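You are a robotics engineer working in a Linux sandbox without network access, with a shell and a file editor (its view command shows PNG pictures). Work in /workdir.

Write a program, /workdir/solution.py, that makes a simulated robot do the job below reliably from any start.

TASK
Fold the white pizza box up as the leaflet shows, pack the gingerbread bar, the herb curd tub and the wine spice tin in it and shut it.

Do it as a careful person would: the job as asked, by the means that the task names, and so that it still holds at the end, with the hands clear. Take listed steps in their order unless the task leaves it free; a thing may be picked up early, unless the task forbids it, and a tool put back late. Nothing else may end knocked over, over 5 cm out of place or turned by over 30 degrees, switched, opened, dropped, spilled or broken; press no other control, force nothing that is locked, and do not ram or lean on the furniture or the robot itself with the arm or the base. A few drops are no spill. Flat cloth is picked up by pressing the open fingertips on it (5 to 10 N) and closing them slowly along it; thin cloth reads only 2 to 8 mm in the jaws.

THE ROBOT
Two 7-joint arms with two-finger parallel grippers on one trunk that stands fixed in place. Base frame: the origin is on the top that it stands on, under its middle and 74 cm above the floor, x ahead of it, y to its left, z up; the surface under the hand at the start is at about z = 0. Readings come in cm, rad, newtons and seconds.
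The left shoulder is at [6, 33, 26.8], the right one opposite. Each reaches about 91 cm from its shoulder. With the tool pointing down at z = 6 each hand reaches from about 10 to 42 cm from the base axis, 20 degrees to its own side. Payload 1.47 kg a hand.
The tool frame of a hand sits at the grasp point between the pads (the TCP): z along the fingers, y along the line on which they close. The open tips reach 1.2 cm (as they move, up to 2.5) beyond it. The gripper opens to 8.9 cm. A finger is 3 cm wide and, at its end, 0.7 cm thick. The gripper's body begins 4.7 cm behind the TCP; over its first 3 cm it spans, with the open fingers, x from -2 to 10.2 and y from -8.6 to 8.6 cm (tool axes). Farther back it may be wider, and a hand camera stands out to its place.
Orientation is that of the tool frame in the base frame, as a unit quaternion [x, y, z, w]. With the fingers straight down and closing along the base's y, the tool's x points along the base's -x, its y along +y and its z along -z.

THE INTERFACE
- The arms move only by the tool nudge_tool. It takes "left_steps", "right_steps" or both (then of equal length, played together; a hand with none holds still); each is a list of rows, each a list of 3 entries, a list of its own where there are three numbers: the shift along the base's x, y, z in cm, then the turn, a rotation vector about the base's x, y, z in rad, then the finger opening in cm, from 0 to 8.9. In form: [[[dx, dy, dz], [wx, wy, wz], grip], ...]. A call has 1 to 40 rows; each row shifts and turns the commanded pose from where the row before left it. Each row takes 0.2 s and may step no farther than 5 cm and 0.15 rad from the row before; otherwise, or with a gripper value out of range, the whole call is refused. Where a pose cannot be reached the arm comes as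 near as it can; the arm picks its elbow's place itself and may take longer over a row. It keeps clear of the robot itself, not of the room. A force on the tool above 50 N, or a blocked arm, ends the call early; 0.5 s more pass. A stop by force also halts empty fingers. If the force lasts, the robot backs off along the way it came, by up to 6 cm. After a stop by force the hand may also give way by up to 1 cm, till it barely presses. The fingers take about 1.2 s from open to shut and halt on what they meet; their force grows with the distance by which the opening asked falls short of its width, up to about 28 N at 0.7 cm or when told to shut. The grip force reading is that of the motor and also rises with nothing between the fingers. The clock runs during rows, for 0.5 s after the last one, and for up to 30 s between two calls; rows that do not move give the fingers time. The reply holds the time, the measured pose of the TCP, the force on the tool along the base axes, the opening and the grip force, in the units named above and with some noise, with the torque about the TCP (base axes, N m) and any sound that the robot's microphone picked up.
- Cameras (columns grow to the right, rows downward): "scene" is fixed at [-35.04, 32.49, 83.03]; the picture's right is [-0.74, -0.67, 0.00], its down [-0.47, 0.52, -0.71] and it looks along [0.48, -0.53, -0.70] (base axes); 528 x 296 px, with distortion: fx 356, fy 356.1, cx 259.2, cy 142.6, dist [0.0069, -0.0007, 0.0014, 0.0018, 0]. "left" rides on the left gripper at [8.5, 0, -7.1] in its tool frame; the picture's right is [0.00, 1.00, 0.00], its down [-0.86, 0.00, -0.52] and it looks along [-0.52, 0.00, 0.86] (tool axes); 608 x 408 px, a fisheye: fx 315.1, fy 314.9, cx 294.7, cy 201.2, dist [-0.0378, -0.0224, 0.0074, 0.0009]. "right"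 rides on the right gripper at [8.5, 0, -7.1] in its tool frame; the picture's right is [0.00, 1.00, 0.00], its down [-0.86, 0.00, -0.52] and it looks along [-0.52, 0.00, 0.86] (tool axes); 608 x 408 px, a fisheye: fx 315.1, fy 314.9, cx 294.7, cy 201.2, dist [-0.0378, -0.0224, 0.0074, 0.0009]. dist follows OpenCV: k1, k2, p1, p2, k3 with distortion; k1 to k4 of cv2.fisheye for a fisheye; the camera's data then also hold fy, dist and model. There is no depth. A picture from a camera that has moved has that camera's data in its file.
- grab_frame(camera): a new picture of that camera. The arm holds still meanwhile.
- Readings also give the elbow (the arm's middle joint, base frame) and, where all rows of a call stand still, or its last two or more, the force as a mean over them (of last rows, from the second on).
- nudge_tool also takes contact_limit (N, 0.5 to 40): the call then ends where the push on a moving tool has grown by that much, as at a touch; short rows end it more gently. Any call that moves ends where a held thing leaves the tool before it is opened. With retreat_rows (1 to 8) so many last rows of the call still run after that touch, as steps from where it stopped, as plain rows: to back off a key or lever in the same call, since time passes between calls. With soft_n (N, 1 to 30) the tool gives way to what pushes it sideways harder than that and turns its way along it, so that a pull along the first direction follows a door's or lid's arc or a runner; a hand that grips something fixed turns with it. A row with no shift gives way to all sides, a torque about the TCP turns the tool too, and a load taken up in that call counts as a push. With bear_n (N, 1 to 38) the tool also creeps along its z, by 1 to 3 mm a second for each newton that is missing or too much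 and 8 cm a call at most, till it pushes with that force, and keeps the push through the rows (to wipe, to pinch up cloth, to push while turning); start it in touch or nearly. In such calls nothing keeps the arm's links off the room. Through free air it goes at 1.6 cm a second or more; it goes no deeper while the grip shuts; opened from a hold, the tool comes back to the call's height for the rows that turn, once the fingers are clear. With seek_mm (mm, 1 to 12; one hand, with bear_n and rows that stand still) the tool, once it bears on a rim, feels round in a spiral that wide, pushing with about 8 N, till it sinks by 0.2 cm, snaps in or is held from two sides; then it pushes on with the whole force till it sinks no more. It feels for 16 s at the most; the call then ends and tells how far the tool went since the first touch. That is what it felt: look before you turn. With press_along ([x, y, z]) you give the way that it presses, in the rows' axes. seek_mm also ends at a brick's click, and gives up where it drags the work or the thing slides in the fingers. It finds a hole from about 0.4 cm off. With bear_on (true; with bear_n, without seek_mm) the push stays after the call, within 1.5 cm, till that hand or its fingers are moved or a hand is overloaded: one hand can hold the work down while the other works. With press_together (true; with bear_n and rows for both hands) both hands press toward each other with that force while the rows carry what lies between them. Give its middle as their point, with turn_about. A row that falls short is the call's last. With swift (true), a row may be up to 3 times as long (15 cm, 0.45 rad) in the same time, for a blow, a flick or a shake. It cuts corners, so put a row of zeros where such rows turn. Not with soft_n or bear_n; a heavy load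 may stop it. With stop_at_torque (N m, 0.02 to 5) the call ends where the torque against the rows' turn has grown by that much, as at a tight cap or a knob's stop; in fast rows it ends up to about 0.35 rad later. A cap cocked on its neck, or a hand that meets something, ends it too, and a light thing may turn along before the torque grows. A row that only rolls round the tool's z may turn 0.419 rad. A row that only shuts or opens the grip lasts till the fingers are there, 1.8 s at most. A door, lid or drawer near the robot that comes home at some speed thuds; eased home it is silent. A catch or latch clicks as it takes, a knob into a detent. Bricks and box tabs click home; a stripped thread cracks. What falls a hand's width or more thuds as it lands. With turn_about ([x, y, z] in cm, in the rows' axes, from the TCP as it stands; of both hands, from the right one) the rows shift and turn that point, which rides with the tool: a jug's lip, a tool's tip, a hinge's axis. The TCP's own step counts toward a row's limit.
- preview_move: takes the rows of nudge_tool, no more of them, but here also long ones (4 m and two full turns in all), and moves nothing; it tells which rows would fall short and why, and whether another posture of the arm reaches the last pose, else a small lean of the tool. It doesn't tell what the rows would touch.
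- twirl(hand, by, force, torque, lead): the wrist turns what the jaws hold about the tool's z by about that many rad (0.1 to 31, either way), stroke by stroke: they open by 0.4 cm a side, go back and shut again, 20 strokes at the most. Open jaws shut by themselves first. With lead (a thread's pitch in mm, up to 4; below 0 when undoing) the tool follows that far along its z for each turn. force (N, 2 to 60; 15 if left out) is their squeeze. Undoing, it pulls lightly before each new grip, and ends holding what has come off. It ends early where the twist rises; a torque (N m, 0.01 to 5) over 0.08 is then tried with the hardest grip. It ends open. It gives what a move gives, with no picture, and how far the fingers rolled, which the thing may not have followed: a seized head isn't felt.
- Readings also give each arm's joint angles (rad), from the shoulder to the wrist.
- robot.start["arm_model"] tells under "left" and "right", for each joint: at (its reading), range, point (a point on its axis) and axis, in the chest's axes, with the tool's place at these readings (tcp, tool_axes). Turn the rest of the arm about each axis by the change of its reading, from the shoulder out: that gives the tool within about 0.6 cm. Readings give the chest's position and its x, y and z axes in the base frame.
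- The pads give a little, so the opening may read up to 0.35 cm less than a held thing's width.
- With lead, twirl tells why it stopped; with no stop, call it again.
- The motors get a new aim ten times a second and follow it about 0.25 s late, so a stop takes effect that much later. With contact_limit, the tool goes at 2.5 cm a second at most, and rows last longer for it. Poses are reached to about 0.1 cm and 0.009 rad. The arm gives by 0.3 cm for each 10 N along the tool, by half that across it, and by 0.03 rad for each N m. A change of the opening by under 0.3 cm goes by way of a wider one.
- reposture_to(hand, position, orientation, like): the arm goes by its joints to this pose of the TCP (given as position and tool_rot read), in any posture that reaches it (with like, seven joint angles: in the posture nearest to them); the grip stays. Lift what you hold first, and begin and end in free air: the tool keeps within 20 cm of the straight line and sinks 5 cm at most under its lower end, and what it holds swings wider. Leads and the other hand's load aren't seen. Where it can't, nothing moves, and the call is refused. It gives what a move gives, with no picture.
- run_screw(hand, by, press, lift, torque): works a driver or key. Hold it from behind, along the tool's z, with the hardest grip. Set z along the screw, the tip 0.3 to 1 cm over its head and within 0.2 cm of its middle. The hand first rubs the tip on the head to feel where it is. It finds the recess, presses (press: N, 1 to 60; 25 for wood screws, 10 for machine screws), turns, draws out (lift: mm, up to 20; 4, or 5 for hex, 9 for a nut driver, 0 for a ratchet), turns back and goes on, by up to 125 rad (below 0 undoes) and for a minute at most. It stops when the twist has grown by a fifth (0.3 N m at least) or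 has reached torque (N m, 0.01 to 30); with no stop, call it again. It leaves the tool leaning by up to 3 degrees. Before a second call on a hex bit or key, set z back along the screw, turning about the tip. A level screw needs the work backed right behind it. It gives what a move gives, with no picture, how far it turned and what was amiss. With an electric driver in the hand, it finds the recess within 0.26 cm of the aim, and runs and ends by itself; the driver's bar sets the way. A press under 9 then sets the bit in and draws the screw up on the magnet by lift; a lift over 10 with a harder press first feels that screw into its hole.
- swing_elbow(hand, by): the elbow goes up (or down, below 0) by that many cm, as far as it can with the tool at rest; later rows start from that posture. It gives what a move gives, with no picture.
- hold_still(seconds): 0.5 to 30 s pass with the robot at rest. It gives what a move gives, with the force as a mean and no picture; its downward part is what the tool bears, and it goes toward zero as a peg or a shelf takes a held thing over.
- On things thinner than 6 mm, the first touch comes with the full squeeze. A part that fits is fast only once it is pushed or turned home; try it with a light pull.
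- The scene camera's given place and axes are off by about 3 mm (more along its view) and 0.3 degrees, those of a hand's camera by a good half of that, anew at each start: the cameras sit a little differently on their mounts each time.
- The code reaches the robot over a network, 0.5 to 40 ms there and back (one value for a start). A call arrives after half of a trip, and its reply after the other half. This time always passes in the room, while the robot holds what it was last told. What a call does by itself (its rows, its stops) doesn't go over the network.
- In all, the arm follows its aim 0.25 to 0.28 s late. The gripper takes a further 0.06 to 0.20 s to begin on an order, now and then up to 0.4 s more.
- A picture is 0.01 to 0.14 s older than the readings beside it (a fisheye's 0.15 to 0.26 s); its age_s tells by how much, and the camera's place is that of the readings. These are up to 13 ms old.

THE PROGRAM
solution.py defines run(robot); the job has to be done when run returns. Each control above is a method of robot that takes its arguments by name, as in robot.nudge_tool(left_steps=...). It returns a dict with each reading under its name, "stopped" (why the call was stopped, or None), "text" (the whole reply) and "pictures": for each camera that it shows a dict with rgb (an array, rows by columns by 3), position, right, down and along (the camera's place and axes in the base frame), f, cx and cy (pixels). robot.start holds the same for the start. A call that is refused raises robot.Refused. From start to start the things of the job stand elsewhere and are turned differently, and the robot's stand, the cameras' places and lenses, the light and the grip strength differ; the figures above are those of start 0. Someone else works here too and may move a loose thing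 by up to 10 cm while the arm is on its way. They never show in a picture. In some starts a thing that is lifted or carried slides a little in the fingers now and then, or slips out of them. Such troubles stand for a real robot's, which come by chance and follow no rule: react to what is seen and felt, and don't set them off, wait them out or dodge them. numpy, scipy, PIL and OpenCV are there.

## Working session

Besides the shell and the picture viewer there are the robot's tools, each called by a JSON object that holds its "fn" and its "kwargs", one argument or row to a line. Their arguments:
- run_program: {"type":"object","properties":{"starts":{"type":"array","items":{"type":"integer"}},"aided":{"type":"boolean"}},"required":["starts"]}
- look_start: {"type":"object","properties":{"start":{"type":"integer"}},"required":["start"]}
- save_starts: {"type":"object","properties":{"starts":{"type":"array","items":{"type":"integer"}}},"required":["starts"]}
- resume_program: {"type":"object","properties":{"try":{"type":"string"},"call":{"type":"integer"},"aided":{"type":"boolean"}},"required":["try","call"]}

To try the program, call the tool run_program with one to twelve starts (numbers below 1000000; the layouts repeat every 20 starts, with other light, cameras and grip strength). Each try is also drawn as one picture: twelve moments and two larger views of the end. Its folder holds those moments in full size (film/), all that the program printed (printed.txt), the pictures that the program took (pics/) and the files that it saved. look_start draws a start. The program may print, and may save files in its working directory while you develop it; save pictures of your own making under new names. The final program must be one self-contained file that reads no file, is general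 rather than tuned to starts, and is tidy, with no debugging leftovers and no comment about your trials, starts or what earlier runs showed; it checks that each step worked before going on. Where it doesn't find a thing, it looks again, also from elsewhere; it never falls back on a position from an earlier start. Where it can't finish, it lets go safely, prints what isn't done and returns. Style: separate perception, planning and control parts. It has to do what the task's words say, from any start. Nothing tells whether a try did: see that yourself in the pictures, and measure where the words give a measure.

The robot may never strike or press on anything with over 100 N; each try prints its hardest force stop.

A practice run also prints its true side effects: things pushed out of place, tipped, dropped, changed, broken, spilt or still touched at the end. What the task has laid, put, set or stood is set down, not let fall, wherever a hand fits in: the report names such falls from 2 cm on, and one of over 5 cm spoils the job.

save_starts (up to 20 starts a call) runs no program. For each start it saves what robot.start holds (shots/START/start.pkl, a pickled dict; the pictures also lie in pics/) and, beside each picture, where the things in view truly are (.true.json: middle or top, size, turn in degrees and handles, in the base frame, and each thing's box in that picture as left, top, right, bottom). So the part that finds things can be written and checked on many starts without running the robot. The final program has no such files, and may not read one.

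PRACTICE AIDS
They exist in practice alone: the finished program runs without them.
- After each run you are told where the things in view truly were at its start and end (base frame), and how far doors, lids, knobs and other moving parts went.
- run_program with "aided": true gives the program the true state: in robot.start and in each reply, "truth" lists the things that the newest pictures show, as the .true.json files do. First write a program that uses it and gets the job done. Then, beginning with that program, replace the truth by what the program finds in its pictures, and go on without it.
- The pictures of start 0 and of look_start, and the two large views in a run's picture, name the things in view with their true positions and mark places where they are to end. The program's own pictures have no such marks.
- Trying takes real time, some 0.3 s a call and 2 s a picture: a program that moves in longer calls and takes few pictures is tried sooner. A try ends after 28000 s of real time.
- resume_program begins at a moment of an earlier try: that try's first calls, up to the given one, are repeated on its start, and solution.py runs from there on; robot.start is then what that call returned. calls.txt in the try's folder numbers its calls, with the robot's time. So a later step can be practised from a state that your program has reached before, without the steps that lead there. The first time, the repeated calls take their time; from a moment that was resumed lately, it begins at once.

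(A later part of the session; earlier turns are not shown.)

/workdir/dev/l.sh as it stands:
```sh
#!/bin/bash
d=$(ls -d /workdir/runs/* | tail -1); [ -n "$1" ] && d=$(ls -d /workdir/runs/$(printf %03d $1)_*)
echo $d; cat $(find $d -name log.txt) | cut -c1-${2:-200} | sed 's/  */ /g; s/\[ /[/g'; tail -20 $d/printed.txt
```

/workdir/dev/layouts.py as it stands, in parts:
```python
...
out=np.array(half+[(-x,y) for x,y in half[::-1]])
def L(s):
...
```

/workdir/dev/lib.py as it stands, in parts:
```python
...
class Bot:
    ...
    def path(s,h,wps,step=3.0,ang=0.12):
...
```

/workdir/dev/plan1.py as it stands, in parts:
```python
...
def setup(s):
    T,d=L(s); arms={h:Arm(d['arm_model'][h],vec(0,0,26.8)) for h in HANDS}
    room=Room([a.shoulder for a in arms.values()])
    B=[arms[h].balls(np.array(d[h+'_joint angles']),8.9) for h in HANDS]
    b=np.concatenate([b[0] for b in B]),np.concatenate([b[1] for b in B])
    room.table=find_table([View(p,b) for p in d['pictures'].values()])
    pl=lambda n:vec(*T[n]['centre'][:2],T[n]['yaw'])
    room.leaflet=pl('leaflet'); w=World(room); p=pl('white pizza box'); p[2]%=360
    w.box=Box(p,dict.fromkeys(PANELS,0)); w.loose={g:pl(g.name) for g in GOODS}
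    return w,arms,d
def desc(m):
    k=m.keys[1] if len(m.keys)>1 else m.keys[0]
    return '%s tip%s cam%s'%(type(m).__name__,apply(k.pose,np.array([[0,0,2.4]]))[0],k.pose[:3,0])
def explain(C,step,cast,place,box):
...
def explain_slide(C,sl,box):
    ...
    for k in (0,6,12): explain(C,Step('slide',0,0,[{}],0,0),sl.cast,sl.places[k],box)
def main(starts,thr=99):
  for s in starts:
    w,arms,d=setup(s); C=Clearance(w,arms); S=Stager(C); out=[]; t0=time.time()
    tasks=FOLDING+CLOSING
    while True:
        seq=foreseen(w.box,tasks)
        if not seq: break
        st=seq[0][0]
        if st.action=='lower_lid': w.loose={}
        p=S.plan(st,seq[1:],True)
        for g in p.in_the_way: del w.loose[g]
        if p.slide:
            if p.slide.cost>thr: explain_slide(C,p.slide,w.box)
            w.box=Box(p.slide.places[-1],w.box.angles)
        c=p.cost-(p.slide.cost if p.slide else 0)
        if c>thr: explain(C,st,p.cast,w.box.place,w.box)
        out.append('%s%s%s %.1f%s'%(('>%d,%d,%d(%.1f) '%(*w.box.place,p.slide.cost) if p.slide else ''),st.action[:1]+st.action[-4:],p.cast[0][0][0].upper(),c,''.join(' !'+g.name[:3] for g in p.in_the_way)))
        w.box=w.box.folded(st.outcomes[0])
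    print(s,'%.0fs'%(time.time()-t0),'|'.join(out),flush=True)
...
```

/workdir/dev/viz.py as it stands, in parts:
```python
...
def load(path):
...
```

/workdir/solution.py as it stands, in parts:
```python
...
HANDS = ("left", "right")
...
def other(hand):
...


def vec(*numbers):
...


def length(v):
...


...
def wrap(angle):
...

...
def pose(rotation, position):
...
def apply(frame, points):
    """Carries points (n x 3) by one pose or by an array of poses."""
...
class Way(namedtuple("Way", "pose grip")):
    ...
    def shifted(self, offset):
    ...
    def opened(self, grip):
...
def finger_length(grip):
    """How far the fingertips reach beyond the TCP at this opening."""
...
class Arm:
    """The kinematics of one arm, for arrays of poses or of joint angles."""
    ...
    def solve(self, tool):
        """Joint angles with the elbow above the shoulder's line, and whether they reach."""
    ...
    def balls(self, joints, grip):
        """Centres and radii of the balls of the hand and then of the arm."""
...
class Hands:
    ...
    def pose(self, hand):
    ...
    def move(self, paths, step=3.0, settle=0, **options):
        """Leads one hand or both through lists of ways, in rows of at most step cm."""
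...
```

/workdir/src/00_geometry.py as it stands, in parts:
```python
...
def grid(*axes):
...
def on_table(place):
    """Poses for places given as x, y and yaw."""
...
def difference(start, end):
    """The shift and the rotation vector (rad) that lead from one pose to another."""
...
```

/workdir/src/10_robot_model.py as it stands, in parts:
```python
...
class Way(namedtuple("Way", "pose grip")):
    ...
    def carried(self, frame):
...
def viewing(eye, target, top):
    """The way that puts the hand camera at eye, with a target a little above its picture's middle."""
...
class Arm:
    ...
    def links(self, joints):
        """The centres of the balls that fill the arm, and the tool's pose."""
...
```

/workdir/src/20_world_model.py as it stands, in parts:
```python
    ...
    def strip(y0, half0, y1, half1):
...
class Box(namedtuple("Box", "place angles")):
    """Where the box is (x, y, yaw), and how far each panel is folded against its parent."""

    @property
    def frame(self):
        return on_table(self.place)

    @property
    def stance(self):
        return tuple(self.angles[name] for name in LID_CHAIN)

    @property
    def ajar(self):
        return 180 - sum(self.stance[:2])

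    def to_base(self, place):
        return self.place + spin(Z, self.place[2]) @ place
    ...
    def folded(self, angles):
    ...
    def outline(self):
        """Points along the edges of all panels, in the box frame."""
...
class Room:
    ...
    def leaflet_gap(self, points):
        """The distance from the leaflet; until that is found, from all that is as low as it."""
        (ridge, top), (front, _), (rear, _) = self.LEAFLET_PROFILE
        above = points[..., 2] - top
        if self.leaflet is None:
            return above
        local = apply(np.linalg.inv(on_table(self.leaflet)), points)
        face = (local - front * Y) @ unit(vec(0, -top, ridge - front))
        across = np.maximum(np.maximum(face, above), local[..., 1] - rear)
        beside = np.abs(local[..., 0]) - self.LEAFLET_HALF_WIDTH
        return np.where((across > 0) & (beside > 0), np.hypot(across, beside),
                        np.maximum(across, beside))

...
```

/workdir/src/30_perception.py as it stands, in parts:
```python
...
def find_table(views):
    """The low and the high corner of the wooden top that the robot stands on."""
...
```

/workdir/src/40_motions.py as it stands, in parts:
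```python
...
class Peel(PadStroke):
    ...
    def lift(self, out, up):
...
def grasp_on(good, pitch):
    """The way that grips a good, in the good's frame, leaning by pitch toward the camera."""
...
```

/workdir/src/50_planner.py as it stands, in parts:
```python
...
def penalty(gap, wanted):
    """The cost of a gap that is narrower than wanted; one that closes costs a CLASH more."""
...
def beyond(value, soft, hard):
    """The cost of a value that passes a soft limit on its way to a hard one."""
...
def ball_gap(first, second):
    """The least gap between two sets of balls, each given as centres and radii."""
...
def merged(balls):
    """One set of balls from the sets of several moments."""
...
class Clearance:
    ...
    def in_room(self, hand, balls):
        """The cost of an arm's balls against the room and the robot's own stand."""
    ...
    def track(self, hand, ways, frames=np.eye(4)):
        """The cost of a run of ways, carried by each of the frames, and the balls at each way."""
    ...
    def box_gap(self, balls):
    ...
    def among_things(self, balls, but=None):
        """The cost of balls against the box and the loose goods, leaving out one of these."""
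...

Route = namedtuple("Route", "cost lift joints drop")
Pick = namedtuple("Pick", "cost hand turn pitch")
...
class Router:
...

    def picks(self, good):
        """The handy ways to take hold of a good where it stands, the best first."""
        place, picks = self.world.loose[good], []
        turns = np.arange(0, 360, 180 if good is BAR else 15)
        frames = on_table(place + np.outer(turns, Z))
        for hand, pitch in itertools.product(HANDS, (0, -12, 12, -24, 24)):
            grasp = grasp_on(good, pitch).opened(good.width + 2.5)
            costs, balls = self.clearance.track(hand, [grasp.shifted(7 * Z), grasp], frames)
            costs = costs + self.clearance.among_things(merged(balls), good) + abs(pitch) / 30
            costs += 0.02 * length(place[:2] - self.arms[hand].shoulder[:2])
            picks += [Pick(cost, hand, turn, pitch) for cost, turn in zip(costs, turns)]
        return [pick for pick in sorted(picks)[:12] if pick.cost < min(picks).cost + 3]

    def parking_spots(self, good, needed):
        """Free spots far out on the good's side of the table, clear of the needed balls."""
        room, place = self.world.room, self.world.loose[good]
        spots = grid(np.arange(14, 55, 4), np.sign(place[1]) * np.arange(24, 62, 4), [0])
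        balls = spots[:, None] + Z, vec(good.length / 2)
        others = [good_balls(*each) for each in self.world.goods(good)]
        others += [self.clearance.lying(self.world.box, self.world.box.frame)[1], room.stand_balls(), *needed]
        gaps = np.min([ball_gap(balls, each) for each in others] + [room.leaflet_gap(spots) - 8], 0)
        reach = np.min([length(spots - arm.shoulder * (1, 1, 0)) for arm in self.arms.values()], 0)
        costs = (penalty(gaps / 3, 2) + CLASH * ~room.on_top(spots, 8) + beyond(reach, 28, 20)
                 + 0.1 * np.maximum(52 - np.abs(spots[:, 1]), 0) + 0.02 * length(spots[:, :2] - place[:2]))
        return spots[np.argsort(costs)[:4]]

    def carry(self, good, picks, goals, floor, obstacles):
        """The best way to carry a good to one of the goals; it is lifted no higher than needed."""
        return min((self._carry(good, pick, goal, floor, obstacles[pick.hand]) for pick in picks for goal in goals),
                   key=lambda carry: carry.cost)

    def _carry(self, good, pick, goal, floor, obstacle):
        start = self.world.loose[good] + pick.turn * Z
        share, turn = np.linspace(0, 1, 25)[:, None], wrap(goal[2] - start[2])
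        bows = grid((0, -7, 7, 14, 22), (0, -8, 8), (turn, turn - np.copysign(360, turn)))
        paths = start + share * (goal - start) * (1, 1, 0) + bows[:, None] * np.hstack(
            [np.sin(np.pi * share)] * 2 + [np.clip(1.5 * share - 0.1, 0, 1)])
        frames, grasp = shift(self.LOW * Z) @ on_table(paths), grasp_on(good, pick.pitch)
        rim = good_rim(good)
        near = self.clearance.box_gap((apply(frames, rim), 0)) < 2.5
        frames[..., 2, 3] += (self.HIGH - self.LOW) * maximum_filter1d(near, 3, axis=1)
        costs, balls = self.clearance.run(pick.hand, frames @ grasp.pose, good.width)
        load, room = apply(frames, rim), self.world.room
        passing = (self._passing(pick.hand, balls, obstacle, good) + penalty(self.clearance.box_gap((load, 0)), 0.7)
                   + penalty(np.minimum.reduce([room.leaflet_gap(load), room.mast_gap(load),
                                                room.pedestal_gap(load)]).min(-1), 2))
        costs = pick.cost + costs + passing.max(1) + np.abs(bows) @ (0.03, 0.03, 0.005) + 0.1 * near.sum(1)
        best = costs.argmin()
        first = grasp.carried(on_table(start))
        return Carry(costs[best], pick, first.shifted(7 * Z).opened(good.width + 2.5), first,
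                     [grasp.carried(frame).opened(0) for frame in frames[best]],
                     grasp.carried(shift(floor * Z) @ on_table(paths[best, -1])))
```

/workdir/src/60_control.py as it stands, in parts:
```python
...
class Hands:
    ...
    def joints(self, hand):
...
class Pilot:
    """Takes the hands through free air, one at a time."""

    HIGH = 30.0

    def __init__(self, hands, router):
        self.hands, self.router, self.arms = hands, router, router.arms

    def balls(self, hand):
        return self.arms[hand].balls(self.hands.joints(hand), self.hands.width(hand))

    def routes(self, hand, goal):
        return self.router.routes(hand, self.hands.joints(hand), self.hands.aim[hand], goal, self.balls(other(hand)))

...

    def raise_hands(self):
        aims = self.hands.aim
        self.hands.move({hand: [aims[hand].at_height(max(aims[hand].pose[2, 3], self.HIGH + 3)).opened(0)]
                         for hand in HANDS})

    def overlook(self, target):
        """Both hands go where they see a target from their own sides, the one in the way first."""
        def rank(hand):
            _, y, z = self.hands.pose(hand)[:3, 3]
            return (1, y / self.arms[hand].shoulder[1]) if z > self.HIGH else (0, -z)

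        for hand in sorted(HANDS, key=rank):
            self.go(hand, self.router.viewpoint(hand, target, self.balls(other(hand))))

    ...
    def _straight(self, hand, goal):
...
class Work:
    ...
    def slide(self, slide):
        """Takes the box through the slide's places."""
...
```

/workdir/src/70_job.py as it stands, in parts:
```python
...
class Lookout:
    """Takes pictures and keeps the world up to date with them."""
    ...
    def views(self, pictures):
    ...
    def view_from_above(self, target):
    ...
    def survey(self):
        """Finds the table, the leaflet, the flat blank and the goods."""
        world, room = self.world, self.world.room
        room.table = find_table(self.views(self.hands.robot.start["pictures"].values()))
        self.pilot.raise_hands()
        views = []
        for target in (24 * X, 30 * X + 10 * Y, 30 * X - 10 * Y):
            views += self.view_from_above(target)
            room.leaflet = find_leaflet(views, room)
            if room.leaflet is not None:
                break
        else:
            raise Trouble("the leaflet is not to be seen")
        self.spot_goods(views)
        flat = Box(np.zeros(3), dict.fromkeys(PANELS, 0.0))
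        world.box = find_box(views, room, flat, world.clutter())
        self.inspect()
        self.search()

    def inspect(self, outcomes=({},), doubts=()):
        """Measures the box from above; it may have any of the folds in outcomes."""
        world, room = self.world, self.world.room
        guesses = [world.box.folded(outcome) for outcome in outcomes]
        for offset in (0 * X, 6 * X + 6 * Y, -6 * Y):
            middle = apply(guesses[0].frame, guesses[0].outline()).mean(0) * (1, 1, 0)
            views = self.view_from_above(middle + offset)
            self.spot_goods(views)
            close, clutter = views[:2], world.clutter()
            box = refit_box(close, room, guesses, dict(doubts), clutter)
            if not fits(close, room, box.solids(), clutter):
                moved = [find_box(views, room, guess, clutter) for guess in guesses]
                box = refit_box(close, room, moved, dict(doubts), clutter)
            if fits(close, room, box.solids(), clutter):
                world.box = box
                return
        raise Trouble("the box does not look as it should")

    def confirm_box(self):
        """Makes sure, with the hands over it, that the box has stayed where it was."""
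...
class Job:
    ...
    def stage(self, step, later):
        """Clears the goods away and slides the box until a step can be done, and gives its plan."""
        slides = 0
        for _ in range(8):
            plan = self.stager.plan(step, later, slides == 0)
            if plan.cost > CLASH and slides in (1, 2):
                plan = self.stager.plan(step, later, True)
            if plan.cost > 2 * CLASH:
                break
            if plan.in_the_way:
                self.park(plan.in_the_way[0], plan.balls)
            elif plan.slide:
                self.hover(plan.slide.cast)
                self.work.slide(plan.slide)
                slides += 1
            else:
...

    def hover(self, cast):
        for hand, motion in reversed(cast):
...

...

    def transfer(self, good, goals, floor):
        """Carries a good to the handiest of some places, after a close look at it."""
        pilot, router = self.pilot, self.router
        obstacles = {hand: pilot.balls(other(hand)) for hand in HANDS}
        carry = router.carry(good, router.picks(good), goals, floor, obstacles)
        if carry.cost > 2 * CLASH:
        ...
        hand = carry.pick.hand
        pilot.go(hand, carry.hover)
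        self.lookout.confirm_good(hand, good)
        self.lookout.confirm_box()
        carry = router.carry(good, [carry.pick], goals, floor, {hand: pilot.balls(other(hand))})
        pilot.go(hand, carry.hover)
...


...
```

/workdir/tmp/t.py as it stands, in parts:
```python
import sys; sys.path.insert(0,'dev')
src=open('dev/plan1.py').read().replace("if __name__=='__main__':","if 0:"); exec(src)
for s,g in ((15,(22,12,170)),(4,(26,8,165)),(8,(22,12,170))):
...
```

```bash
cd /workdir; cat > dev/debug.py <<'EOF'


# ---------------------------------------------------------------- DEBUG TAIL
import pickle as _pk, time as _time, builtins as _bi, traceback as _tb, base64 as _b64
np.set_printoptions(precision=1,suppress=True,linewidth=220)
_log=open('log.txt','w'); _all=open('all.txt','w'); _states={}
def log(*a):
    _bi.print('#%d'%SPY.n,*a,file=_log,flush=True); _bi.print('>>>',*a,file=_all,flush=True)
def print(*a): _bi.print(*a); log('!!',*a)
def _ab(n): return ''.join(w[0] for w in n.split()).upper()+('d' if n=='lid' else '')
class Spy:
    def __init__(s,robot):
        s.r=robot; s.n=N0; s.T={}; s.fresh=[]; s.start=dict(robot.start); s.Refused=robot.Refused; s.job=None; s.note(robot.start)
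    def note(s,r):
        if 'truth' in r:
            s.fresh=[]
            for t in r['truth']:
                n=t['name'].replace('white pizza box ','').replace('white pizza box','box').replace('lid wing','wing').replace('lid flap','flap')
                s.T[n]=t; s.fresh.append(n)
    def angles(s): return ' '.join('%s=%.0f'%(_ab(n),s.T[n]['now']) for n in PANELS if n in s.fresh and abs(s.T[n].get('now',0))>.9)
    def place(s,n='box'): return vec(*s.T[n]['centre'][:2],s.T[n]['yaw'])
    def __getattr__(s,name):
        def call(**k):
            try: r=getattr(s.r,name)(**k)
            except s.Refused as e:
                s.n+=COUNT_REFUSED; log('REFUSED',name,str(e)[:160]); raise
            s.n+=1; s.note(r); o=''
            if name!='grab_frame':
                box=s.job.world.box; F=box.frame if box is not None else np.eye(4)
                for h in HANDS:
                    if h+'_steps' in k or k.get('hand')==h or length(np.array(r[h+'_ft_force']))>3:
                        P=np.linalg.inv(F)@pose(Rotation.from_quat(r[h+'_tool_rot']).as_matrix(),r[h+'_position']); w=r[h+'_width']
                        o+=' %s(%.2f %.2f %.2f) w%.2f F(%.0f %.0f %.0f)'%(h[0].upper(),*(P[:3,3]+P[:3,2]*finger_length(w)),w,*(np.array(r[h+'_ft_force'])@F[:3,:3]))
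                        if name=='reposture_to': o+=' q'+str(np.array(r[h+'_joint angles']))
                extra=[l for l in r['text'].split('\n') if not re.match(r'(left|right|time_s|chest)[_ :]',l)]
                if 'box' in s.T and box is not None:
                    d=s.place()-box.place; o+=' d(%.1f %.1f %.0f)'%(*(d@F[:3,:3])[:2],wrap(d[2]))
                _bi.print('#%d %.0f %s%s'%(s.n,r['time_s'],name[:3],o),s.angles() if name=='nudge_tool' else '',' '.join(extra)[:150],file=_all,flush=True)
                if r['stopped'] and 'contact_limit' not in k: log('STOP',str(r['stopped'])[:110])
            return r
        return call
def _wrap(cls,name):
    def deco(f):
        old=getattr(cls,name); setattr(cls,name,lambda self,*a,**k:f(old,self,*a,**k))
    return deco
def _snapshot(job):
    w=job.world
    _states[SPY.n]=dict(box=tuple(w.box),loose={g.name:p for g,p in w.loose.items()},packed={g.name:p for g,p in w.packed.items()},table=w.room.table,leaflet=w.room.leaflet,
        left=len(job.tasks),start={k:SPY.start[k] for k in('arm_model','chest position')})
    _pk.dump(_states,open('states.pkl','wb'))
class _Enough(BaseException): pass
@_wrap(Job,'attempt')
def _(old,self,step,later):
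    _snapshot(self)
    if UNTIL and UNTIL in step.name: raise _Enough
    log('==',step.name,'t%.0f'%self.hands.reading['time_s']); r=old(self,step,later)
    if not r: log('NOT felt right')
    return r
@_wrap(Job,'pack')
def _(old,self,good):
    _snapshot(self)
    if UNTIL=='pack': raise _Enough
    log('== pack',good.name); old(self,good); log('  at',self.world.packed[good])
@_wrap(Stager,'plan')
def _(old,self,step,later,may):
    p=old(self,step,later,may)
    d=lambda cast:' '.join(h[0].upper()+':'+type(m).__name__ for h,m in cast)
    if p.slide: log('  slide',d(p.slide.cast),'to',p.slide.places[-1],'c%.1f+%.1f'%(p.slide.cost,p.cost-p.slide.cost),[g.name for g in p.in_the_way] or '')
    elif p.cost>4 or p.in_the_way or VERBOSE: log('  cast',d(p.cast),'c%.1f'%p.cost,[g.name for g in p.in_the_way] or '')
    return p
@_wrap(Router,'carry')
def _(old,self,good,picks,*a):
    c=old(self,good,picks,*a)
    if len(picks)==1:
        log('  carry',good.name,c.pick.hand,c.pick.turn,c.pick.pitch,'c%.1f'%c.cost,self.world.loose[good],'to',c.release.pose[:2,3],('err %s'%(self.world.loose[good]-SPY.place(good.name))) if good.name in SPY.fresh else '')
    return c
@_wrap(Pilot,'_follow')
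def _(old,self,hand,routes):
    if routes[0].cost>8: log('  route',hand,'c%.1f'%routes[0].cost)
    return old(self,hand,routes)
@_wrap(Lookout,'inspect')
def _(old,self,outcomes=({},),doubts=()):
    was=self.world.box; old(self,outcomes,doubts); b=self.world.box; o='  saw %s moved %s'%(b.place,b.place-was.place)
    if 'box' in SPY.T:
        d=b.place-SPY.place(); d[2]=wrap(d[2]); o+=' err %s'%d
    for n in PANELS:
        t=SPY.T.get(n,{}).get('now')
        if n in doubts or (t is not None and n in SPY.fresh and abs(t-b.angles[n])>6): o+=' %s=%.0f'%(_ab(n),b.angles[n])+('' if t is None else '(%.0f%s)'%(t,'' if n in SPY.fresh else '?'))
    log(o)
@_wrap(Lookout,'confirm_box')
def _(old,self):
    global refit_box
    real=refit_box
    def spy(*a):
        b=real(*a); d=b.place-self.world.box.place
        if length(d[:2])>.5 or abs(d[2])>1.5: log('  confirm',d)
        return b
    refit_box=spy
    try: old(self)
    finally: refit_box=real
_JobInit=Job.__init__
def _init(self,robot):
    _JobInit(self,robot); SPY.job=self
Job.__init__=_init
if RESUME:
    _S=_pk.loads(_b64.b64decode(RESUME))
    def _survey(self):
        w=self.world; G={g.name:g for g in GOODS}
        w.box=Box(*_S['box']); w.loose={G[n]:p for n,p in _S['loose'].items()}; w.packed={G[n]:p for n,p in _S['packed'].items()}
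        w.room.table=_S['table']; w.room.leaflet=_S['leaflet']; SPY.job.tasks=SPY.job.tasks[-_S['left']:]
    Lookout.survey=_survey
_run=run
def run(robot):
    global SPY
    SPY=Spy(robot); t0=_time.time()
    if RESUME: SPY.start.update(_S['start'])
    try: _run(SPY)
    except _Enough: log('enough')
    except Exception: log(_tb.format_exc()); raise
    log('END cpu %.0f real %.0f'%(_time.process_time(),_time.time()-t0),SPY.angles())
EOF
cat > dev/build.py <<'EOF'
"""build.py [final] [until=NAME] [resume=RUNDIR:CALL] [verbose]"""
import sys,glob,pickle,base64
a=dict(x.split('=',1) if '=' in x else (x,1) for x in sys.argv[1:])
s=''.join(open(f).read() for f in sorted(glob.glob('/workdir/src/*.py')))
if 'final' not in a:
    R,n=None,0
    if 'resume' in a:
        d,n=a['resume'].split(':'); n=int(n); d=glob.glob('/workdir/runs/%s*'%d); assert len(d)==1,d
        S=pickle.load(open(d[0]+'/states.pkl','rb')); R=base64.b64encode(pickle.dumps(S[n])).decode(); print(d[0])
    s+='\nUNTIL=%r; RESUME=%r; N0=%d; VERBOSE=%r; COUNT_REFUSED=1\n'%(a.get('until'),R,n,'verbose' in a)+open('/workdir/dev/debug.py').read()
    if 'extra' in a: s+=open(a['extra']).read()
compile(s,'solution.py','exec'); open('/workdir/solution.py','w').write(s); print(len(s.split('\n')),'lines')
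EOF
python3 dev/build.py verbose "until=ear"; python3 -m pyflakes solution.py 2>&1 | head
```

```text
2415 lines
python3.13: No module named pyflakes
```

{"fn": "run_program", "kwargs": {
  "starts": [1],
  "aided": true
}}

```text
start 1: the program ran to its end; ended at 1 s after 1 calls; force stops 0; side effects: none; picture: runs/055_start1/film.png
truly, at the start (base frame, cm): white pizza box middle [16.6, -8.4, 0.2], turned -174.0 degrees; gingerbread bar middle [33.4, -47.8, 1.0], turned 51.0 degrees; white pizza box inside top [16.7, -8.6, 0.3], turned -174.0 degrees; herb curd tub middle [19.0, 18.1, 1.3], turned 158.0 degrees; wine spice tin middle [33.4, 19.9, 1.1], turned -19.0 degrees; leaflet middle [49.8, -11.4, 13.3], turned -93.0 degrees; white pizza box left front ear middle [26.0, 3.9, 0.2], turned to -0.0 degrees (shut 90.0, open 0.0); white pizza box left lid wing middle [28.4, -29.2, 0.2], turned to 0.0 degrees (shut 90.0, open 0.0); white pizza box left back ear middle [28.3, -18.2, 0.2], turned to 0.0 degrees (shut 90.0, open 0.0); white pizza box left side middle [27.1, -7.3, 0.2], turned to 0.0 degrees (shut 90.0, open 0.0); white pizza box lid middle [18.9, -29.9, 0.2], turned to 0.0 degrees (shut 90.0, open 0.0); white pizza box back wall middle [17.8, -19.4, 0.2], turned to -0.0 degrees (shut 90.0, open 0.0); white pizza box lid flap middle [19.9, -39.9, 0.2], turned to 0.0 degrees (shut 90.0, open 0.0); white pizza box front wall middle [15.5, 2.6, 0.2], turned to -0.0 degrees (shut 90.0, open 0.0); white pizza box wall top middle [15.2, 5.4, 0.2], turned to -0.0 degrees (shut 90.0, open 0.0); white pizza box inner wall middle [14.9, 8.0, 0.2], turned to 0.0 degrees (shut 90.0, open 0.0)
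truly, at the end (base frame, cm): white pizza box middle [16.6, -8.4, 0.2], turned -174.0 degrees; gingerbread bar middle [33.4, -47.8, 1.0], turned 51.0 degrees; white pizza box inside top [16.7, -8.6, 0.3], turned -174.0 degrees; herb curd tub middle [19.0, 18.1, 1.3], turned 158.0 degrees; wine spice tin middle [33.4, 19.9, 1.1], turned -19.0 degrees; leaflet middle [49.8, -11.4, 13.3], turned -93.0 degrees; white pizza box left lid wing middle [28.4, -29.2, 0.2], turned to 0.0 degrees (shut 90.0, open 0.0); white pizza box left back ear middle [28.3, -18.2, 0.2], turned to 0.0 degrees (shut 90.0, open 0.0); white pizza box left front ear middle [26.0, 3.9, 0.2], turned to -0.0 degrees (shut 90.0, open 0.0); white pizza box lid middle [18.9, -29.9, 0.2], turned to 0.0 degrees (shut 90.0, open 0.0); white pizza box left side middle [27.1, -7.3, 0.2], turned to 0.0 degrees (shut 90.0, open 0.0); white pizza box back wall middle [17.8, -19.4, 0.2], turned to -0.0 degrees (shut 90.0, open 0.0); white pizza box lid flap middle [19.9, -39.9, 0.2], turned to 0.0 degrees (shut 90.0, open 0.0); white pizza box right lid wing middle [9.4, -31.2, 0.2], turned to 0.0 degrees (shut 90.0, open 0.0); white pizza box front wall middle [15.5, 2.6, 0.2], turned to -0.0 degrees (shut 90.0, open 0.0)
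truly, parts that move: white pizza box left front ear turns from 90 (shut) to 0 (open) degrees: -0 at the start, -0 to -0 on the way, -0 at the end; white pizza box left lid wing turns from 90 (shut) to 0 (open) degrees: 0 at the start, 0 to 0 on the way, 0 at the end; white pizza box left back ear turns from 90 (shut) to 0 (open) degrees: 0 at the start, 0 to 0 on the way, 0 at the end; white pizza box left side turns from 90 (shut) to 0 (open) degrees: 0 at the start, 0 to 0 on the way, 0 at the end; white pizza box lid turns from 90 (shut) to 0 (open) degrees: 0 at the start, 0 to 0 on the way, 0 at the end; white pizza box back wall turns from 90 (shut) to 0 (open) degrees: -0 at the start, -0 to -0 on the way, -0 at the end; white pizza box lid flap turns from 90 (shut) to 0 (open) degrees: 0 at the start, 0 to 0 on the way, 0 at the end; white pizza box front wall turns from 90 (shut) to 0 (open) degrees: -0 at the start, -0 to -0 on the way, -0 at the end
Stopped, as there is no free way for the right hand. Not done: folding the left side, folding the right side, folding the left front ear, folding the right front ear, folding the left back ear, folding the right back ear, rolling the front wall, folding the back wall, folding the flap, folding the left wing, folding the right wing, packing the gingerbread bar, packing the herb curd tub, packing the wine spice tin, tucking the lid in, pressing the lid shut.
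```

```bash
cd /workdir; dev/l.sh
```

```text
/workdir/runs/055_start1
#1 route right c437.5
#1 !! Stopped, as there is no free way for the right hand. Not done: folding the left side, folding the right side, folding the left front ear, folding the right front ear, folding the left back ear, 
#1 END cpu 1 real 1 
Stopped, as there is no free way for the right hand. Not done: folding the left side, folding the right side, folding the left front ear, folding the right front ear, folding the left back ear, folding the right back ear, rolling the front wall, folding the back wall, folding the flap, folding the left wing, folding the right wing, packing the gingerbread bar, packing the herb curd tub, packing the wine spice tin, tucking the lid in, pressing the lid shut.
```

```bash
cd /workdir; cat > dev/mock.py <<'EOF'
"""Kinematic dry run of the whole job: mock.py "(layouts)" [explain threshold]"""
import sys,glob,time; sys.path.insert(0,'dev')
exec(compile(''.join(open(f).read() for f in sorted(glob.glob('src/*.py'))),'solution.py','exec'))
from layouts import L
np.set_printoptions(precision=1,suppress=True,linewidth=200)
src=open('dev/plan1.py').read(); exec(src[src.index('def desc'):src.index('def main')])
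THR=float(sys.argv[2]) if len(sys.argv)>2 else 99
class Fake:
    class Refused(Exception): pass
    def __init__(s,d):
        s.start=d; s.r={k:v for k,v in d.items() if k!='pictures'}; s.r.update(stopped=None,text=''); s.n=0
        s.arms={h:Arm(d['arm_model'][h],vec(0,0,26.8)) for h in HANDS}
    def put(s,h,P,q=None):
        s.r[h+'_position']=P[:3,3]; s.r[h+'_tool_rot']=Rotation.from_matrix(P[:3,:3]).as_quat(); s.r[h+'_joint angles']=s.arms[h].solve(P)[0] if q is None else q
    def nudge_tool(s,**k):
        s.n+=1
        for h in HANDS:
            if h+'_steps' in k:
                P=pose(Rotation.from_quat(s.r[h+'_tool_rot']).as_matrix(),s.r[h+'_position'])
                for d,w,g in k[h+'_steps']:
                    assert length(np.array(d))<5 and length(np.array(w))<.15 and 0<=g<=8.9
                    P=pose(Rotation.from_rotvec(w).as_matrix()@P[:3,:3],P[:3,3]+d)
                s.put(h,P); s.r[h+'_width']=g
        return dict(s.r)
    def reposture_to(s,hand,position,orientation,like):
        s.n+=1; s.put(hand,pose(Rotation.from_quat(orientation).as_matrix(),position),np.array(like)); return dict(s.r)
def terms(R,hand,balls,obstacle):
    room=R.world.room; c,r=balls; o=''
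    for n,f,sl in (('leaf',room.leaflet_gap,slice(None)),('wall',room.wall_gap,slice(None)),('mast',room.mast_gap,slice(None)),('ped',room.pedestal_gap,Arm.BEFORE_ELBOW)):
        g=(f(c[...,sl,:])-r[sl]).reshape(-1,len(r[sl])); o+=' %s %.1f%s'%(n,g.min(),tuple(map(int,np.unravel_index(g.argmin(),g.shape))))
    return o+' box %.1f other %.1f wrist %.1f'%(R.clearance.box_gap(balls).min(),ball_gap(balls,obstacle).min(),length((c[...,Arm.WRIST,:]-R.arms[hand].shoulder)[...,:2]).min())
def dry(s):
    T,d=L(s); robot=Fake(d); job=Job(robot); w=job.world; out=[]; t0=time.time(); lo=job.lookout
    pl=lambda n:vec(*T[n]['centre'][:2],T[n]['yaw']%360)
    follow=job.pilot._follow
    def _follow(hand,routes):
        r=routes[0]
        if r.cost>8: out.append('~%s%.0f'%(hand[0],r.cost))
        if r.cost>THR:
            arm=job.router.arms[hand]; path=np.linspace(arm.solve(r.lift.pose)[0],r.joints,17)
            print('  route',hand,'%.0f'%r.cost,job.hands.pose(hand)[:3,3],r.lift.pose[:3,3],r.drop.pose[:3,3],path[0],path[-1],terms(job.router,hand,arm.balls(path,0),job.pilot.balls(other(hand))),'| other at',job.hands.pose(other(hand))[:3,3])
        follow(hand,routes)
    job.pilot._follow=_follow
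    def inspect(outcomes=({},),doubts=()):
        w.box=w.box.folded(outcomes[0]); job.pilot.overlook(apply(w.box.frame,w.box.outline()).mean(0)*(1,1,0))
    lo.inspect=inspect; lo.confirm_box=lambda:None; lo.confirm_good=lambda *a:None
    plan=job.stager.plan
    def _plan(step,later,may):
        p=plan(step,later,may); c=p.cost-(p.slide.cost if p.slide else 0)
        if p.in_the_way: return p
        if p.slide:
            out.append('>%d,%d,%d(%.0f)'%(*p.slide.places[-1],p.slide.cost))
            if p.slide.cost>THR: explain_slide(job.stager.clearance,p.slide,w.box)
        else:
            out.append('%s%s%.0f'%((step.action or 'pk')[-4:].strip('_'),p.cast[0][0][0].upper(),c))
            if c>THR: explain(job.stager.clearance,step,p.cast,w.box.place,w.box)
        return p
    job.stager.plan=_plan
    def act(*cast):
        job.work.move({h:[m.keys[0] if isinstance(m,Press) else m.keys[-1]] for h,m in cast}); return True
    for n in 'peel fold_side fold_ear roll_front lift_lid bend_lid fold_wing lower_lid tuck_flap press_lid'.split(): setattr(job.work,n,act)
    def slide(sl):
        w.box=Box(sl.places[-1],w.box.angles); job.work.move({h:[m.keys[0].opened(0)] for h,m in sl.cast})
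    job.work.slide=slide; job.work.take=lambda *a:None
    def bring(good,c):
        job.hands.move({c.pick.hand:c.path+[c.release.shifted(7*Z)]}); P=c.release.pose@np.linalg.inv(grasp_on(good,c.pick.pitch).pose)
        w.loose[good]=vec(*P[:2,3],np.degrees(np.arctan2(P[1,0],P[0,0]))*(good is BAR)); out.append('%s%s:%d,%d(%.0f)'%(good.name[:1],c.pick.hand[0].upper(),*P[:2,3],c.cost))
    job.work.bring=bring
    try:
        w.room.table=find_table(lo.views(d['pictures'].values())); job.pilot.raise_hands(); job.pilot.overlook(24*X)
        w.room.leaflet=pl('leaflet'); w.box=Box(pl('white pizza box'),dict.fromkeys(PANELS,0)); w.loose={g:pl(g.name) for g in GOODS}
        inspect(); job.run()
    except Trouble as t: out.append('FAIL %s'%t)
    print(s,'%.0fs'%(time.time()-t0),' '.join(out),flush=True)
for s in eval(sys.argv[1]): dry(s)
EOF
export OMP_NUM_THREADS=1; python3 dev/mock.py "(1,)" 20 2>&1 | cut -c1-420 | tail
```

```text
  route right 508 [ 38.8 -25.2  33. ] [ 38.8 -25.2  33. ] [ 36.8 -40.4  41.6] [ 0.2 -0.5  0.   2.2 -0.   1.4 -2.9] [-0.6 -0.1 -0.   1.7  0.5  2.1 -1.9]  leaf -4.9(0, 30) wall 12.9(10, 20) mast 18.3(3, 30) ped 18.5(0, 18) box inf other 20.3 wrist 26.1 | other at [46.   5.1 33. ]
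1 0s ~r508 FAIL there is no free way for the right hand
```

```bash
cd /workdir; python3 - <<'EOF'
def sub(f,a,b,n=1):
    s=open(f).read(); assert s.count(a)>=1,(f,a); open(f,'w').write(s.replace(a,b) if n==0 else s.replace(a,b,n))
f='src/20_world_model.py'
sub(f,'''until that is found, from all that is as low as it."""''','''until that is found, from wherever it may stand."""''')
sub(f,'''            return above
''','''            return np.maximum(above, self.table[1][0] / 3 - points[..., 0])
''')
EOF
cat > dev/e.py <<'EOF'
def sub(f,a,b,n=1):
    import glob
    f=glob.glob('/workdir/src/%s*'%f)[0] if f[0].isdigit() else f
    s=open(f).read(); assert s.count(a)>=1,(f,a); open(f,'w').write(s.replace(a,b) if n==0 else s.replace(a,b,n))
def between(f,a,b,new):
    """replace from the start of a up to (not including) b"""
    import glob
    f=glob.glob('/workdir/src/%s*'%f)[0] if f[0].isdigit() else f
    s=open(f).read(); i=s.index(a); j=s.index(b,i+1) if b else len(s); open(f,'w').write(s[:i]+new+s[j:])
EOF
export OMP_NUM_THREADS=1; python3 dev/mock.py "(1,)" 20 2>&1 | cut -c1-620 | tail
```

```text
  route left 114 [27.7 10.2 34.1] [27.7 10.2 52.1] [24.  39.7 34. ] [ 0.2 -0.7  0.   2.   0.8  1.7 -1.2] [-1.  -0.6 -0.   2.3  0.5  2.  -2.5]  leaf 28.5(4, 8) wall 23.5(6, 16) mast 14.9(16, 28) ped 10.4(16, 9) box 21.5 other 3.5 wrist 16.8 | other at [25.2 22.  10.6]
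Could not fold in the right back ear, as there is no free way for the left hand.
  route left 251 [27.7 10.2 34.1] [27.7 10.2 52.1] [24.  51.7 42. ] [ 0.2 -0.7  0.   2.   0.8  1.7 -1.2] [-1.1 -0.2 -0.   1.8  0.4  2.3 -2.6]  leaf 28.5(4, 8) wall 20.5(7, 16) mast 18.2(2, 30) ped 19.6(16, 3) box 21.4 other 0.8 wrist 16.8 | other at [25.2 22.  17.6]
1 49s peelR1 sideR1 >24,-12,180(0) peelL0 sideL0 >24,-8,180(0) earL2 earL1 earR1 wL:50,36(1) >32,15,165(1) ~l114 ~l251 FAIL there is no free way for the left hand
```

```bash
cd /workdir; python3 - <<'EOF'
import sys; sys.path.insert(0,'dev')
from e import *
between('50','Route = namedtuple','    def picks(self','''Route = namedtuple("Route", "cost lift joints drop balls")
Pick = namedtuple("Pick", "cost hand turn pitch")
Carry = namedtuple("Carry", "cost pick hover grasp path release")


class Router:
    """Finds the ways of one hand through the air, past any balls that stand for the other arm."""

    LOW, HIGH = 3.2, 6.0

    def __init__(self, clearance):
        self.clearance, self.world, self.arms = clearance, clearance.world, clearance.arms

    def _passing(self, hand, balls, obstacles=(), but=None):
        return (self.clearance.in_room(hand, balls) + self.clearance.among_things(balls, but)
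                + sum(penalty(ball_gap(balls, each), 2.5) for each in obstacles))

    def routes(self, hand, joints, start, goal, obstacles):
        """Routes, the best first: straight to lift, by the joints to drop, and straight to goal."""
        arm, grip = self.arms[hand], max(start.grip, goal.grip)
        outward = np.sign(arm.shoulder[1]) * Y

        def legs(end):
            yield 0.0, end, arm.solve(end.pose)[0]
            for offset in (8 * Z, 18 * Z, 8 * Z + 12 * outward, 10 * Z - 8 * X, 10 * Z + 8 * X):
                poses = between(end.pose, end.shifted(offset).pose, 4)
                cost, balls = self.clearance.run(hand, poses, grip)
                cost += 0.05 * length(offset) + self._passing(hand, balls, obstacles).max()
                yield cost, end.shifted(offset), arm.solve(poses[-1])[0]

        routes = []
        for (rising, lift, first), (sinking, drop, last) in itertools.product(legs(start), legs(goal)):
            path = np.linspace(joints if lift is start else first, last, 17)[1:]
            tips = arm.links(path)[1][:, :3, 3]
            a, b = lift.pose[:3, 3], drop.pose[:3, 3]
            off_line = length(tips[:, None] - np.linspace(a, b, 20)).min(1).max()
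            balls = arm.balls(path, grip)
            costs = self._passing(hand, balls, obstacles)[:-1]
            cost = (rising + sinking + costs.max() + costs.mean() + beyond(off_line, 15, 20) / 4
                    + beyond(min(a[2], b[2]) - tips[:, 2].min(), 3, 5) / 4)
            routes.append(Route(cost, lift, last, drop, merged(balls)))
        return sorted(routes, key=lambda route: route.cost)

    def viewpoint(self, hand, target, obstacles):
        """A way from which the hand's camera looks down on a target from the hand's own side."""
        side = np.sign(self.arms[hand].shoulder[1])
        offsets = grid((0, -5, 5, 10, 16), (22, 16, 10, 0, -10, 30, 40, 50), (45, 52))
        ways = [viewing(target + offset * (1, side, 1), target, -side * Y) for offset in offsets]
        costs, (centres, radii) = self.clearance.run(hand, np.array([[way.pose] for way in ways]), 0)
        costs = costs + self._passing(hand, (centres[:, 0], radii + 1.5), obstacles)
        return ways[np.argmin(costs + 0.1 * length(offsets - offsets[0]))]

''')
sub('50','''    def carry(self, good, picks, goals, floor, obstacles):''','''    def carry(self, good, picks, goals, floor):''')
sub('50','''        return min((self._carry(good, pick, goal, floor, obstacles[pick.hand]) for pick in picks for goal in goals),''','''        return min((self._carry(good, pick, goal, floor) for pick in picks for goal in goals),''')
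sub('50','def _carry(self, good, pick, goal, floor, obstacle):','def _carry(self, good, pick, goal, floor):')
sub('50','self._passing(pick.hand, balls, obstacle, good)','self._passing(pick.hand, balls, but=good)')
between('60','    def routes(self, hand, goal)','    def raise_hands','''    def go(self, hand, goal, polite=True):
        """Goes to a way; if polite, the other hand is first sent off where it hinders."""
        offset, turn = difference(self.hands.aim[hand].pose, goal.pose)
        if length(offset) > 2.5 or length(turn) > 0.2:
            routes = partial(self.router.routes, hand, self.hands.joints(hand), self.hands.aim[hand], goal)
            if polite and self.hands.pose(other(hand))[2, 3] > self.HIGH:
                free = routes([])[0]
                if routes([self.balls(other(hand))])[0].cost > free.cost + 3:
                    self.make_way(other(hand), free.balls)
            self._follow(hand, routes([self.balls(other(hand))]))
        self._straight(hand, goal)

    def make_way(self, hand, needed):
        """Takes a hand out of the balls that the other arm needs, and keeps its eye on the box."""
        if ball_gap(self.balls(hand), needed) < 3:
            box = self.router.world.box
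            target = self.AHEAD if box is None else box.middle
            self.go(hand, self.router.viewpoint(hand, target, [needed, self.balls(other(hand))]), False)

    def make_way_for(self, hand, ways):
        self.make_way(other(hand), merged(self.router.clearance.track(hand, ways)[1]))

''')
between('60','            self.go(hand, self.router.viewpoint(hand, target, self.balls(other(hand))))','    def _follow','''            self.go(hand, self.router.viewpoint(hand, target, [self.balls(other(hand))]))

''')
sub('60','''    HIGH = 30.0
''','''    HIGH = 30.0
    AHEAD = 24 * X
''')
sub('20','''    @property
    def stance(self):''','''    @property
    def middle(self):
        return apply(self.frame, self.outline()).mean(0) * (1, 1, 0)

    @property
    def stance(self):''')
sub('70','''            middle = apply(guesses[0].frame, guesses[0].outline()).mean(0) * (1, 1, 0)
            views = self.view_from_above(middle + offset)''','''            views = self.view_from_above(guesses[0].middle + offset)''')
sub('70','''        for target in (24 * X, 30 * X + 10 * Y, 30 * X - 10 * Y):
            views += self.view_from_above(target)''','''        for offset in (0 * X, 6 * X + 10 * Y, 6 * X - 10 * Y):
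            views += self.view_from_above(Pilot.AHEAD + offset)''')
sub('70','''                self.hover(plan.slide.cast)
''','''                self.hover(plan.slide.cast, plan.slide.places[::2])
''')
between('70','    def hover(self','    def park','''    def hover(self, cast, places=None):
        """Takes the hands to their motions; a hand that has none keeps clear at all the places."""
        box = self.world.box
        if len(cast) == 1:
            (hand, motion), = cast
            frames = on_table([box.place] if places is None else places)
            self.pilot.make_way_for(hand, [key.carried(frame) for frame in frames for key in motion.keys])
        for hand, motion in reversed(cast):
            self.pilot.go(hand, motion.keys[0].carried(box.frame))
        self.lookout.confirm_box()

''')
sub('70','''        obstacles = {hand: pilot.balls(other(hand)) for hand in HANDS}
        carry = router.carry(good, router.picks(good), goals, floor, obstacles)''','''        carry = router.carry(good, router.picks(good), goals, floor)''')
sub('70','''        pilot.go(hand, carry.hover)
        self.lookout.confirm_good''','''        pilot.make_way_for(hand, [carry.hover, *carry.path[::2], carry.release.shifted(7 * Z)])
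        pilot.go(hand, carry.hover)
        self.lookout.confirm_good''')
sub('70','goals, floor, {hand: pilot.balls(other(hand))})','goals, floor)')
EOF
export OMP_NUM_THREADS=1; (python3 dev/mock.py "range(0,20,2)" 25 > tmp/m0.txt 2>&1 &  python3 dev/mock.py "range(1,20,2)" 25 > tmp/m1.txt 2>&1; wait); grep -h -E "^[0-9]+ [0-9]+s|Error|Trace" tmp/m0.txt tmp/m1.txt | sort -n
```

```text
Still running in the background as job /tmp/bash_jobs.1000/f12a4d72bc38 (pid 3643).
```

```bash
cd /workdir; grep -h -E "^[0-9]+ [0-9]+s|Error|Trace" tmp/m0.txt tmp/m1.txt | sort -n
```

```text
0 75s >18,-8,195(1) peelR1 sideR0 >24,-4,165(0) peelR2 sideL1 earL1 earL3 >24,0,165(0) earR1 earR2 peelL1 hR:46,24(2) rontL2 >24,0,180(0) lidR0 lidR1 lidR0 >22,4,255(0) wingL0 wingR0 pkR0 gR:26,2(15) pkL2 hL:18,1(2) pkL3 wR:20,7(7) lidL1 flapL1 lidL0
1 73s peelR1 sideR1 >24,-12,180(0) peelL0 sideL0 >24,-8,180(0) earL2 earL1 earR1 wL:50,36(1) >32,15,165(1) earR0 peelL0 rontL2 lidR0 lidR1 lidR1 hL:30,36(2) >22,4,255(0) wingL0 wingR0 pkR0 gR:26,2(3) pkL2 hL:18,1(2) pkL2 wL:20,7(2) lidL1 flapL1 lidL0
2 48s >18,-12,150(0) peelR3 sideR2 wR:46,24(1) ~r185 ~r99 FAIL there is no free way for the right hand
3 77s peelL1 ~r10 sideR2 >24,-4,165(0) peelR1 sideL1 gR:50,-52(1) >26,-12,210(0) earL1 earL1 gR:26,-52(1) >32,-24,225(0) earR0 earR1 peelL1 rontL1 >22,4,180(0) lidR0 lidR2 lidR1 wingR0 >24,-12,270(0) wingR0 pkR0 gR:28,-12(10) pkR2 hR:21,-15(3) pkL2 wL:21,-8(2) lidL1 flapL0 lidR0
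4 89s >30,8,165(1) peelL0 sideL0 peelR1 sideR0 >34,8,135(0) earL0 earL0 earR0 earR0 peelL0 rontL1 >28,8,165(0) lidR1 lidR2 lidR1 >26,8,255(0) wingL0 wingR0 pkR0 gR:30,6(39) pkR3 hR:22,5(4) pkR1 wR:24,11(2) lidL1 flapR0 lidL0
5 65s >20,8,165(1) peelL1 sideL0 >24,8,165(0) peelR0 sideR0 >34,20,135(0) earL0 earL1 earR1 earR0 peelL0 rontL1 >20,4,180(0) lidR0 lidR2 lidR1 >30,24,285(1) wingL0 wingL0 pkR0 gR:34,25(5) pkL2 hL:28,20(3) pkR1 wR:26,26(3) lidL0 flapR1 lidR0
6 65s gR:26,-52(2) peelL0 sideL0 >24,4,180(0) peelR1 sideL2 earL1 >26,-8,180(0) earL1 >24,4,180(0) earR1 earR1 peelL3 rontL3 lidR0 lidR2 lidR1 >20,8,270(0) wingL0 wingR0 pkR0 gR:24,8(3) pkL3 hR:17,4(2) pkL2 wL:17,11(4) lidL2 flapL1 lidL0
7 86s peelR1 >20,-16,165(2) sideR1 ~r31 >24,-12,180(0) peelL0 sideL1 hL:38,52(1) >34,12,135(1) earL0 earL0 earR0 earR0 peelL0 rontL1 >30,4,165(0) lidR0 lidR1 lidR0 >20,-8,270(0) wingL0 wingR0 pkR0 gR:24,-8(3) pkL1 hL:17,-11(2) pkR2 wR:17,-4(2) lidL2 flapR1 lidR0
8 79s >12,-12,165(1) peelL2 sideL4 ~r35 hL:46,28(1) wR:34,28(1) ~r36 >22,4,165(0) peelR0 wL:34,52(1) >28,8,135(0) sideR1 earL0 earL3 earR1 earR1 peelL0 rontL2 >24,4,165(1) lidR6 lidR2 lidR2 >26,20,285(1) wingL0 wingL0 pkR0 gR:30,21(26) pkL3 pkL3 pkL3 pkL3 pkL3 pkL3 FAIL the herb curd tub does not get into the box
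9 52s >16,-8,165(1) peelR2 sideR3 FAIL folding the right side does not succeed
10 69s peelR3 sideL1 wL:38,40(1) >24,8,165(0) peelR1 sideR0 earL0 >34,12,135(0) earL0 wL:42,52(1) >34,24,150(0) earR0 earR0 peelL0 rontL1 >26,8,165(0) lidR2 >24,8,165(0) lidR3 >16,4,180(0) lidR1 wingR1 >34,20,195(0) wingR1 pkR0 pkR0 pkR0 pkR0 pkR0 pkR0 FAIL the gingerbread bar does not get into the box
11 76s peelR2 sideR2 hL:50,28(1) >28,11,165(0) peelR1 sideR0 earL0 >28,8,135(0) earL3 earR1 earR1 peelL0 rontL2 >22,4,180(0) lidR1 lidR3 lidR1 wR:34,28(2) >22,4,255(0) wingL0 wingR0 pkR0 gR:26,2(4) pkL2 hL:18,1(2) pkL2 wL:20,7(2) lidL2 flapL1 lidL0
12 90s peelR1 sideR4 >24,-12,180(0) peelL0 sideL3 >24,-8,180(0) earL2 earL1 >26,8,165(0) earR1 earR2 peelL0 rontL2 lidR1 lidR2 lidR2 wL:46,28(1) >30,20,285(0) wingL0 wingL0 pkR0 gR:34,21(3) pkR1 hR:28,16(2) pkR3 pkR3 pkR3 pkR3 pkR3 pkR3 FAIL the wine spice tin does not get into the box
13 61s peelL1 ~l32 sideL2 >24,12,165(0) peelR1 sideR2 earL2 >20,-4,180(1) earL2 earR2 >24,12,165(0) earR2 peelL1 rontL3 >20,4,180(0) lidR0 lidR2 lidR1 wingR1 >20,-8,270(0) wingR0 pkR0 gR:24,-8(4) pkR3 ~r22 hR:17,-11(3) pkL1 wL:17,-4(3) lidL3 flapR1 lidR0
14 72s peelR1 sideR3 >24,-16,180(0) peelL1 sideL1 >20,-8,195(0) earL3 >24,-8,180(0) earL1 earR1 hR:42,28(1) ~r224 ~r47 >22,4,180(0) earR2 >26,-20,180(0) peelL2 rontL2 lidR2 lidR1 lidR0 >16,-4,270(0) wingL0 >20,-8,270(0) wingR0 pkR0 gR:24,-8(4) pkL1 hL:17,-11(2) pkL2 wL:17,-4(2) lidL2 flapR1 lidR0
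15 44s >12,-12,165(1) peelL2 sideL4 ~r87 FAIL there is no free way for the right hand
16 70s peelR38 ~l12 >18,12,150(26) ~l29 sideR6 hL:46,56(1) wL:26,56(1) >32,28,120(3) ~l51 peelL8 sideL4 >30,28,135(0) earL1 ~r16 earL3 earR0 >22,12,150(1) earL11 ~l131 earL11 ~l131 earL11 ~l131 earL11 ~l131 earL11 ~l131 earL11 ~l131 FAIL folding the right back ear does not succeed
17 64s >20,4,165(0) ~l207 >20,4,165(0) ~l207 >20,4,165(0) ~l207 >20,4,165(0) ~l207 >20,4,165(0) ~l207 >20,4,165(0) ~l207 FAIL folding the left side does not succeed
18 64s >16,4,180(1) peelL1 sideL1 >24,-4,180(1) peelL1 sideR5 >20,-4,180(1) earL2 earL2 >22,4,180(0) earR1 earR2 >24,-4,180(0) peelL2 rontL3 >22,12,180(0) lidR1 >18,4,180(0) lidR2 lidR1 wingR1 >20,-12,270(0) wingR0 pkR0 gR:24,-12(5) pkL2 hL:17,-15(2) pkL3 wR:17,-8(2) lidL5 flapR3 ~r8 lidL0
19 57s >18,-8,165(1) peelR1 sideL1 ~r81 FAIL there is no free way for the right hand
```

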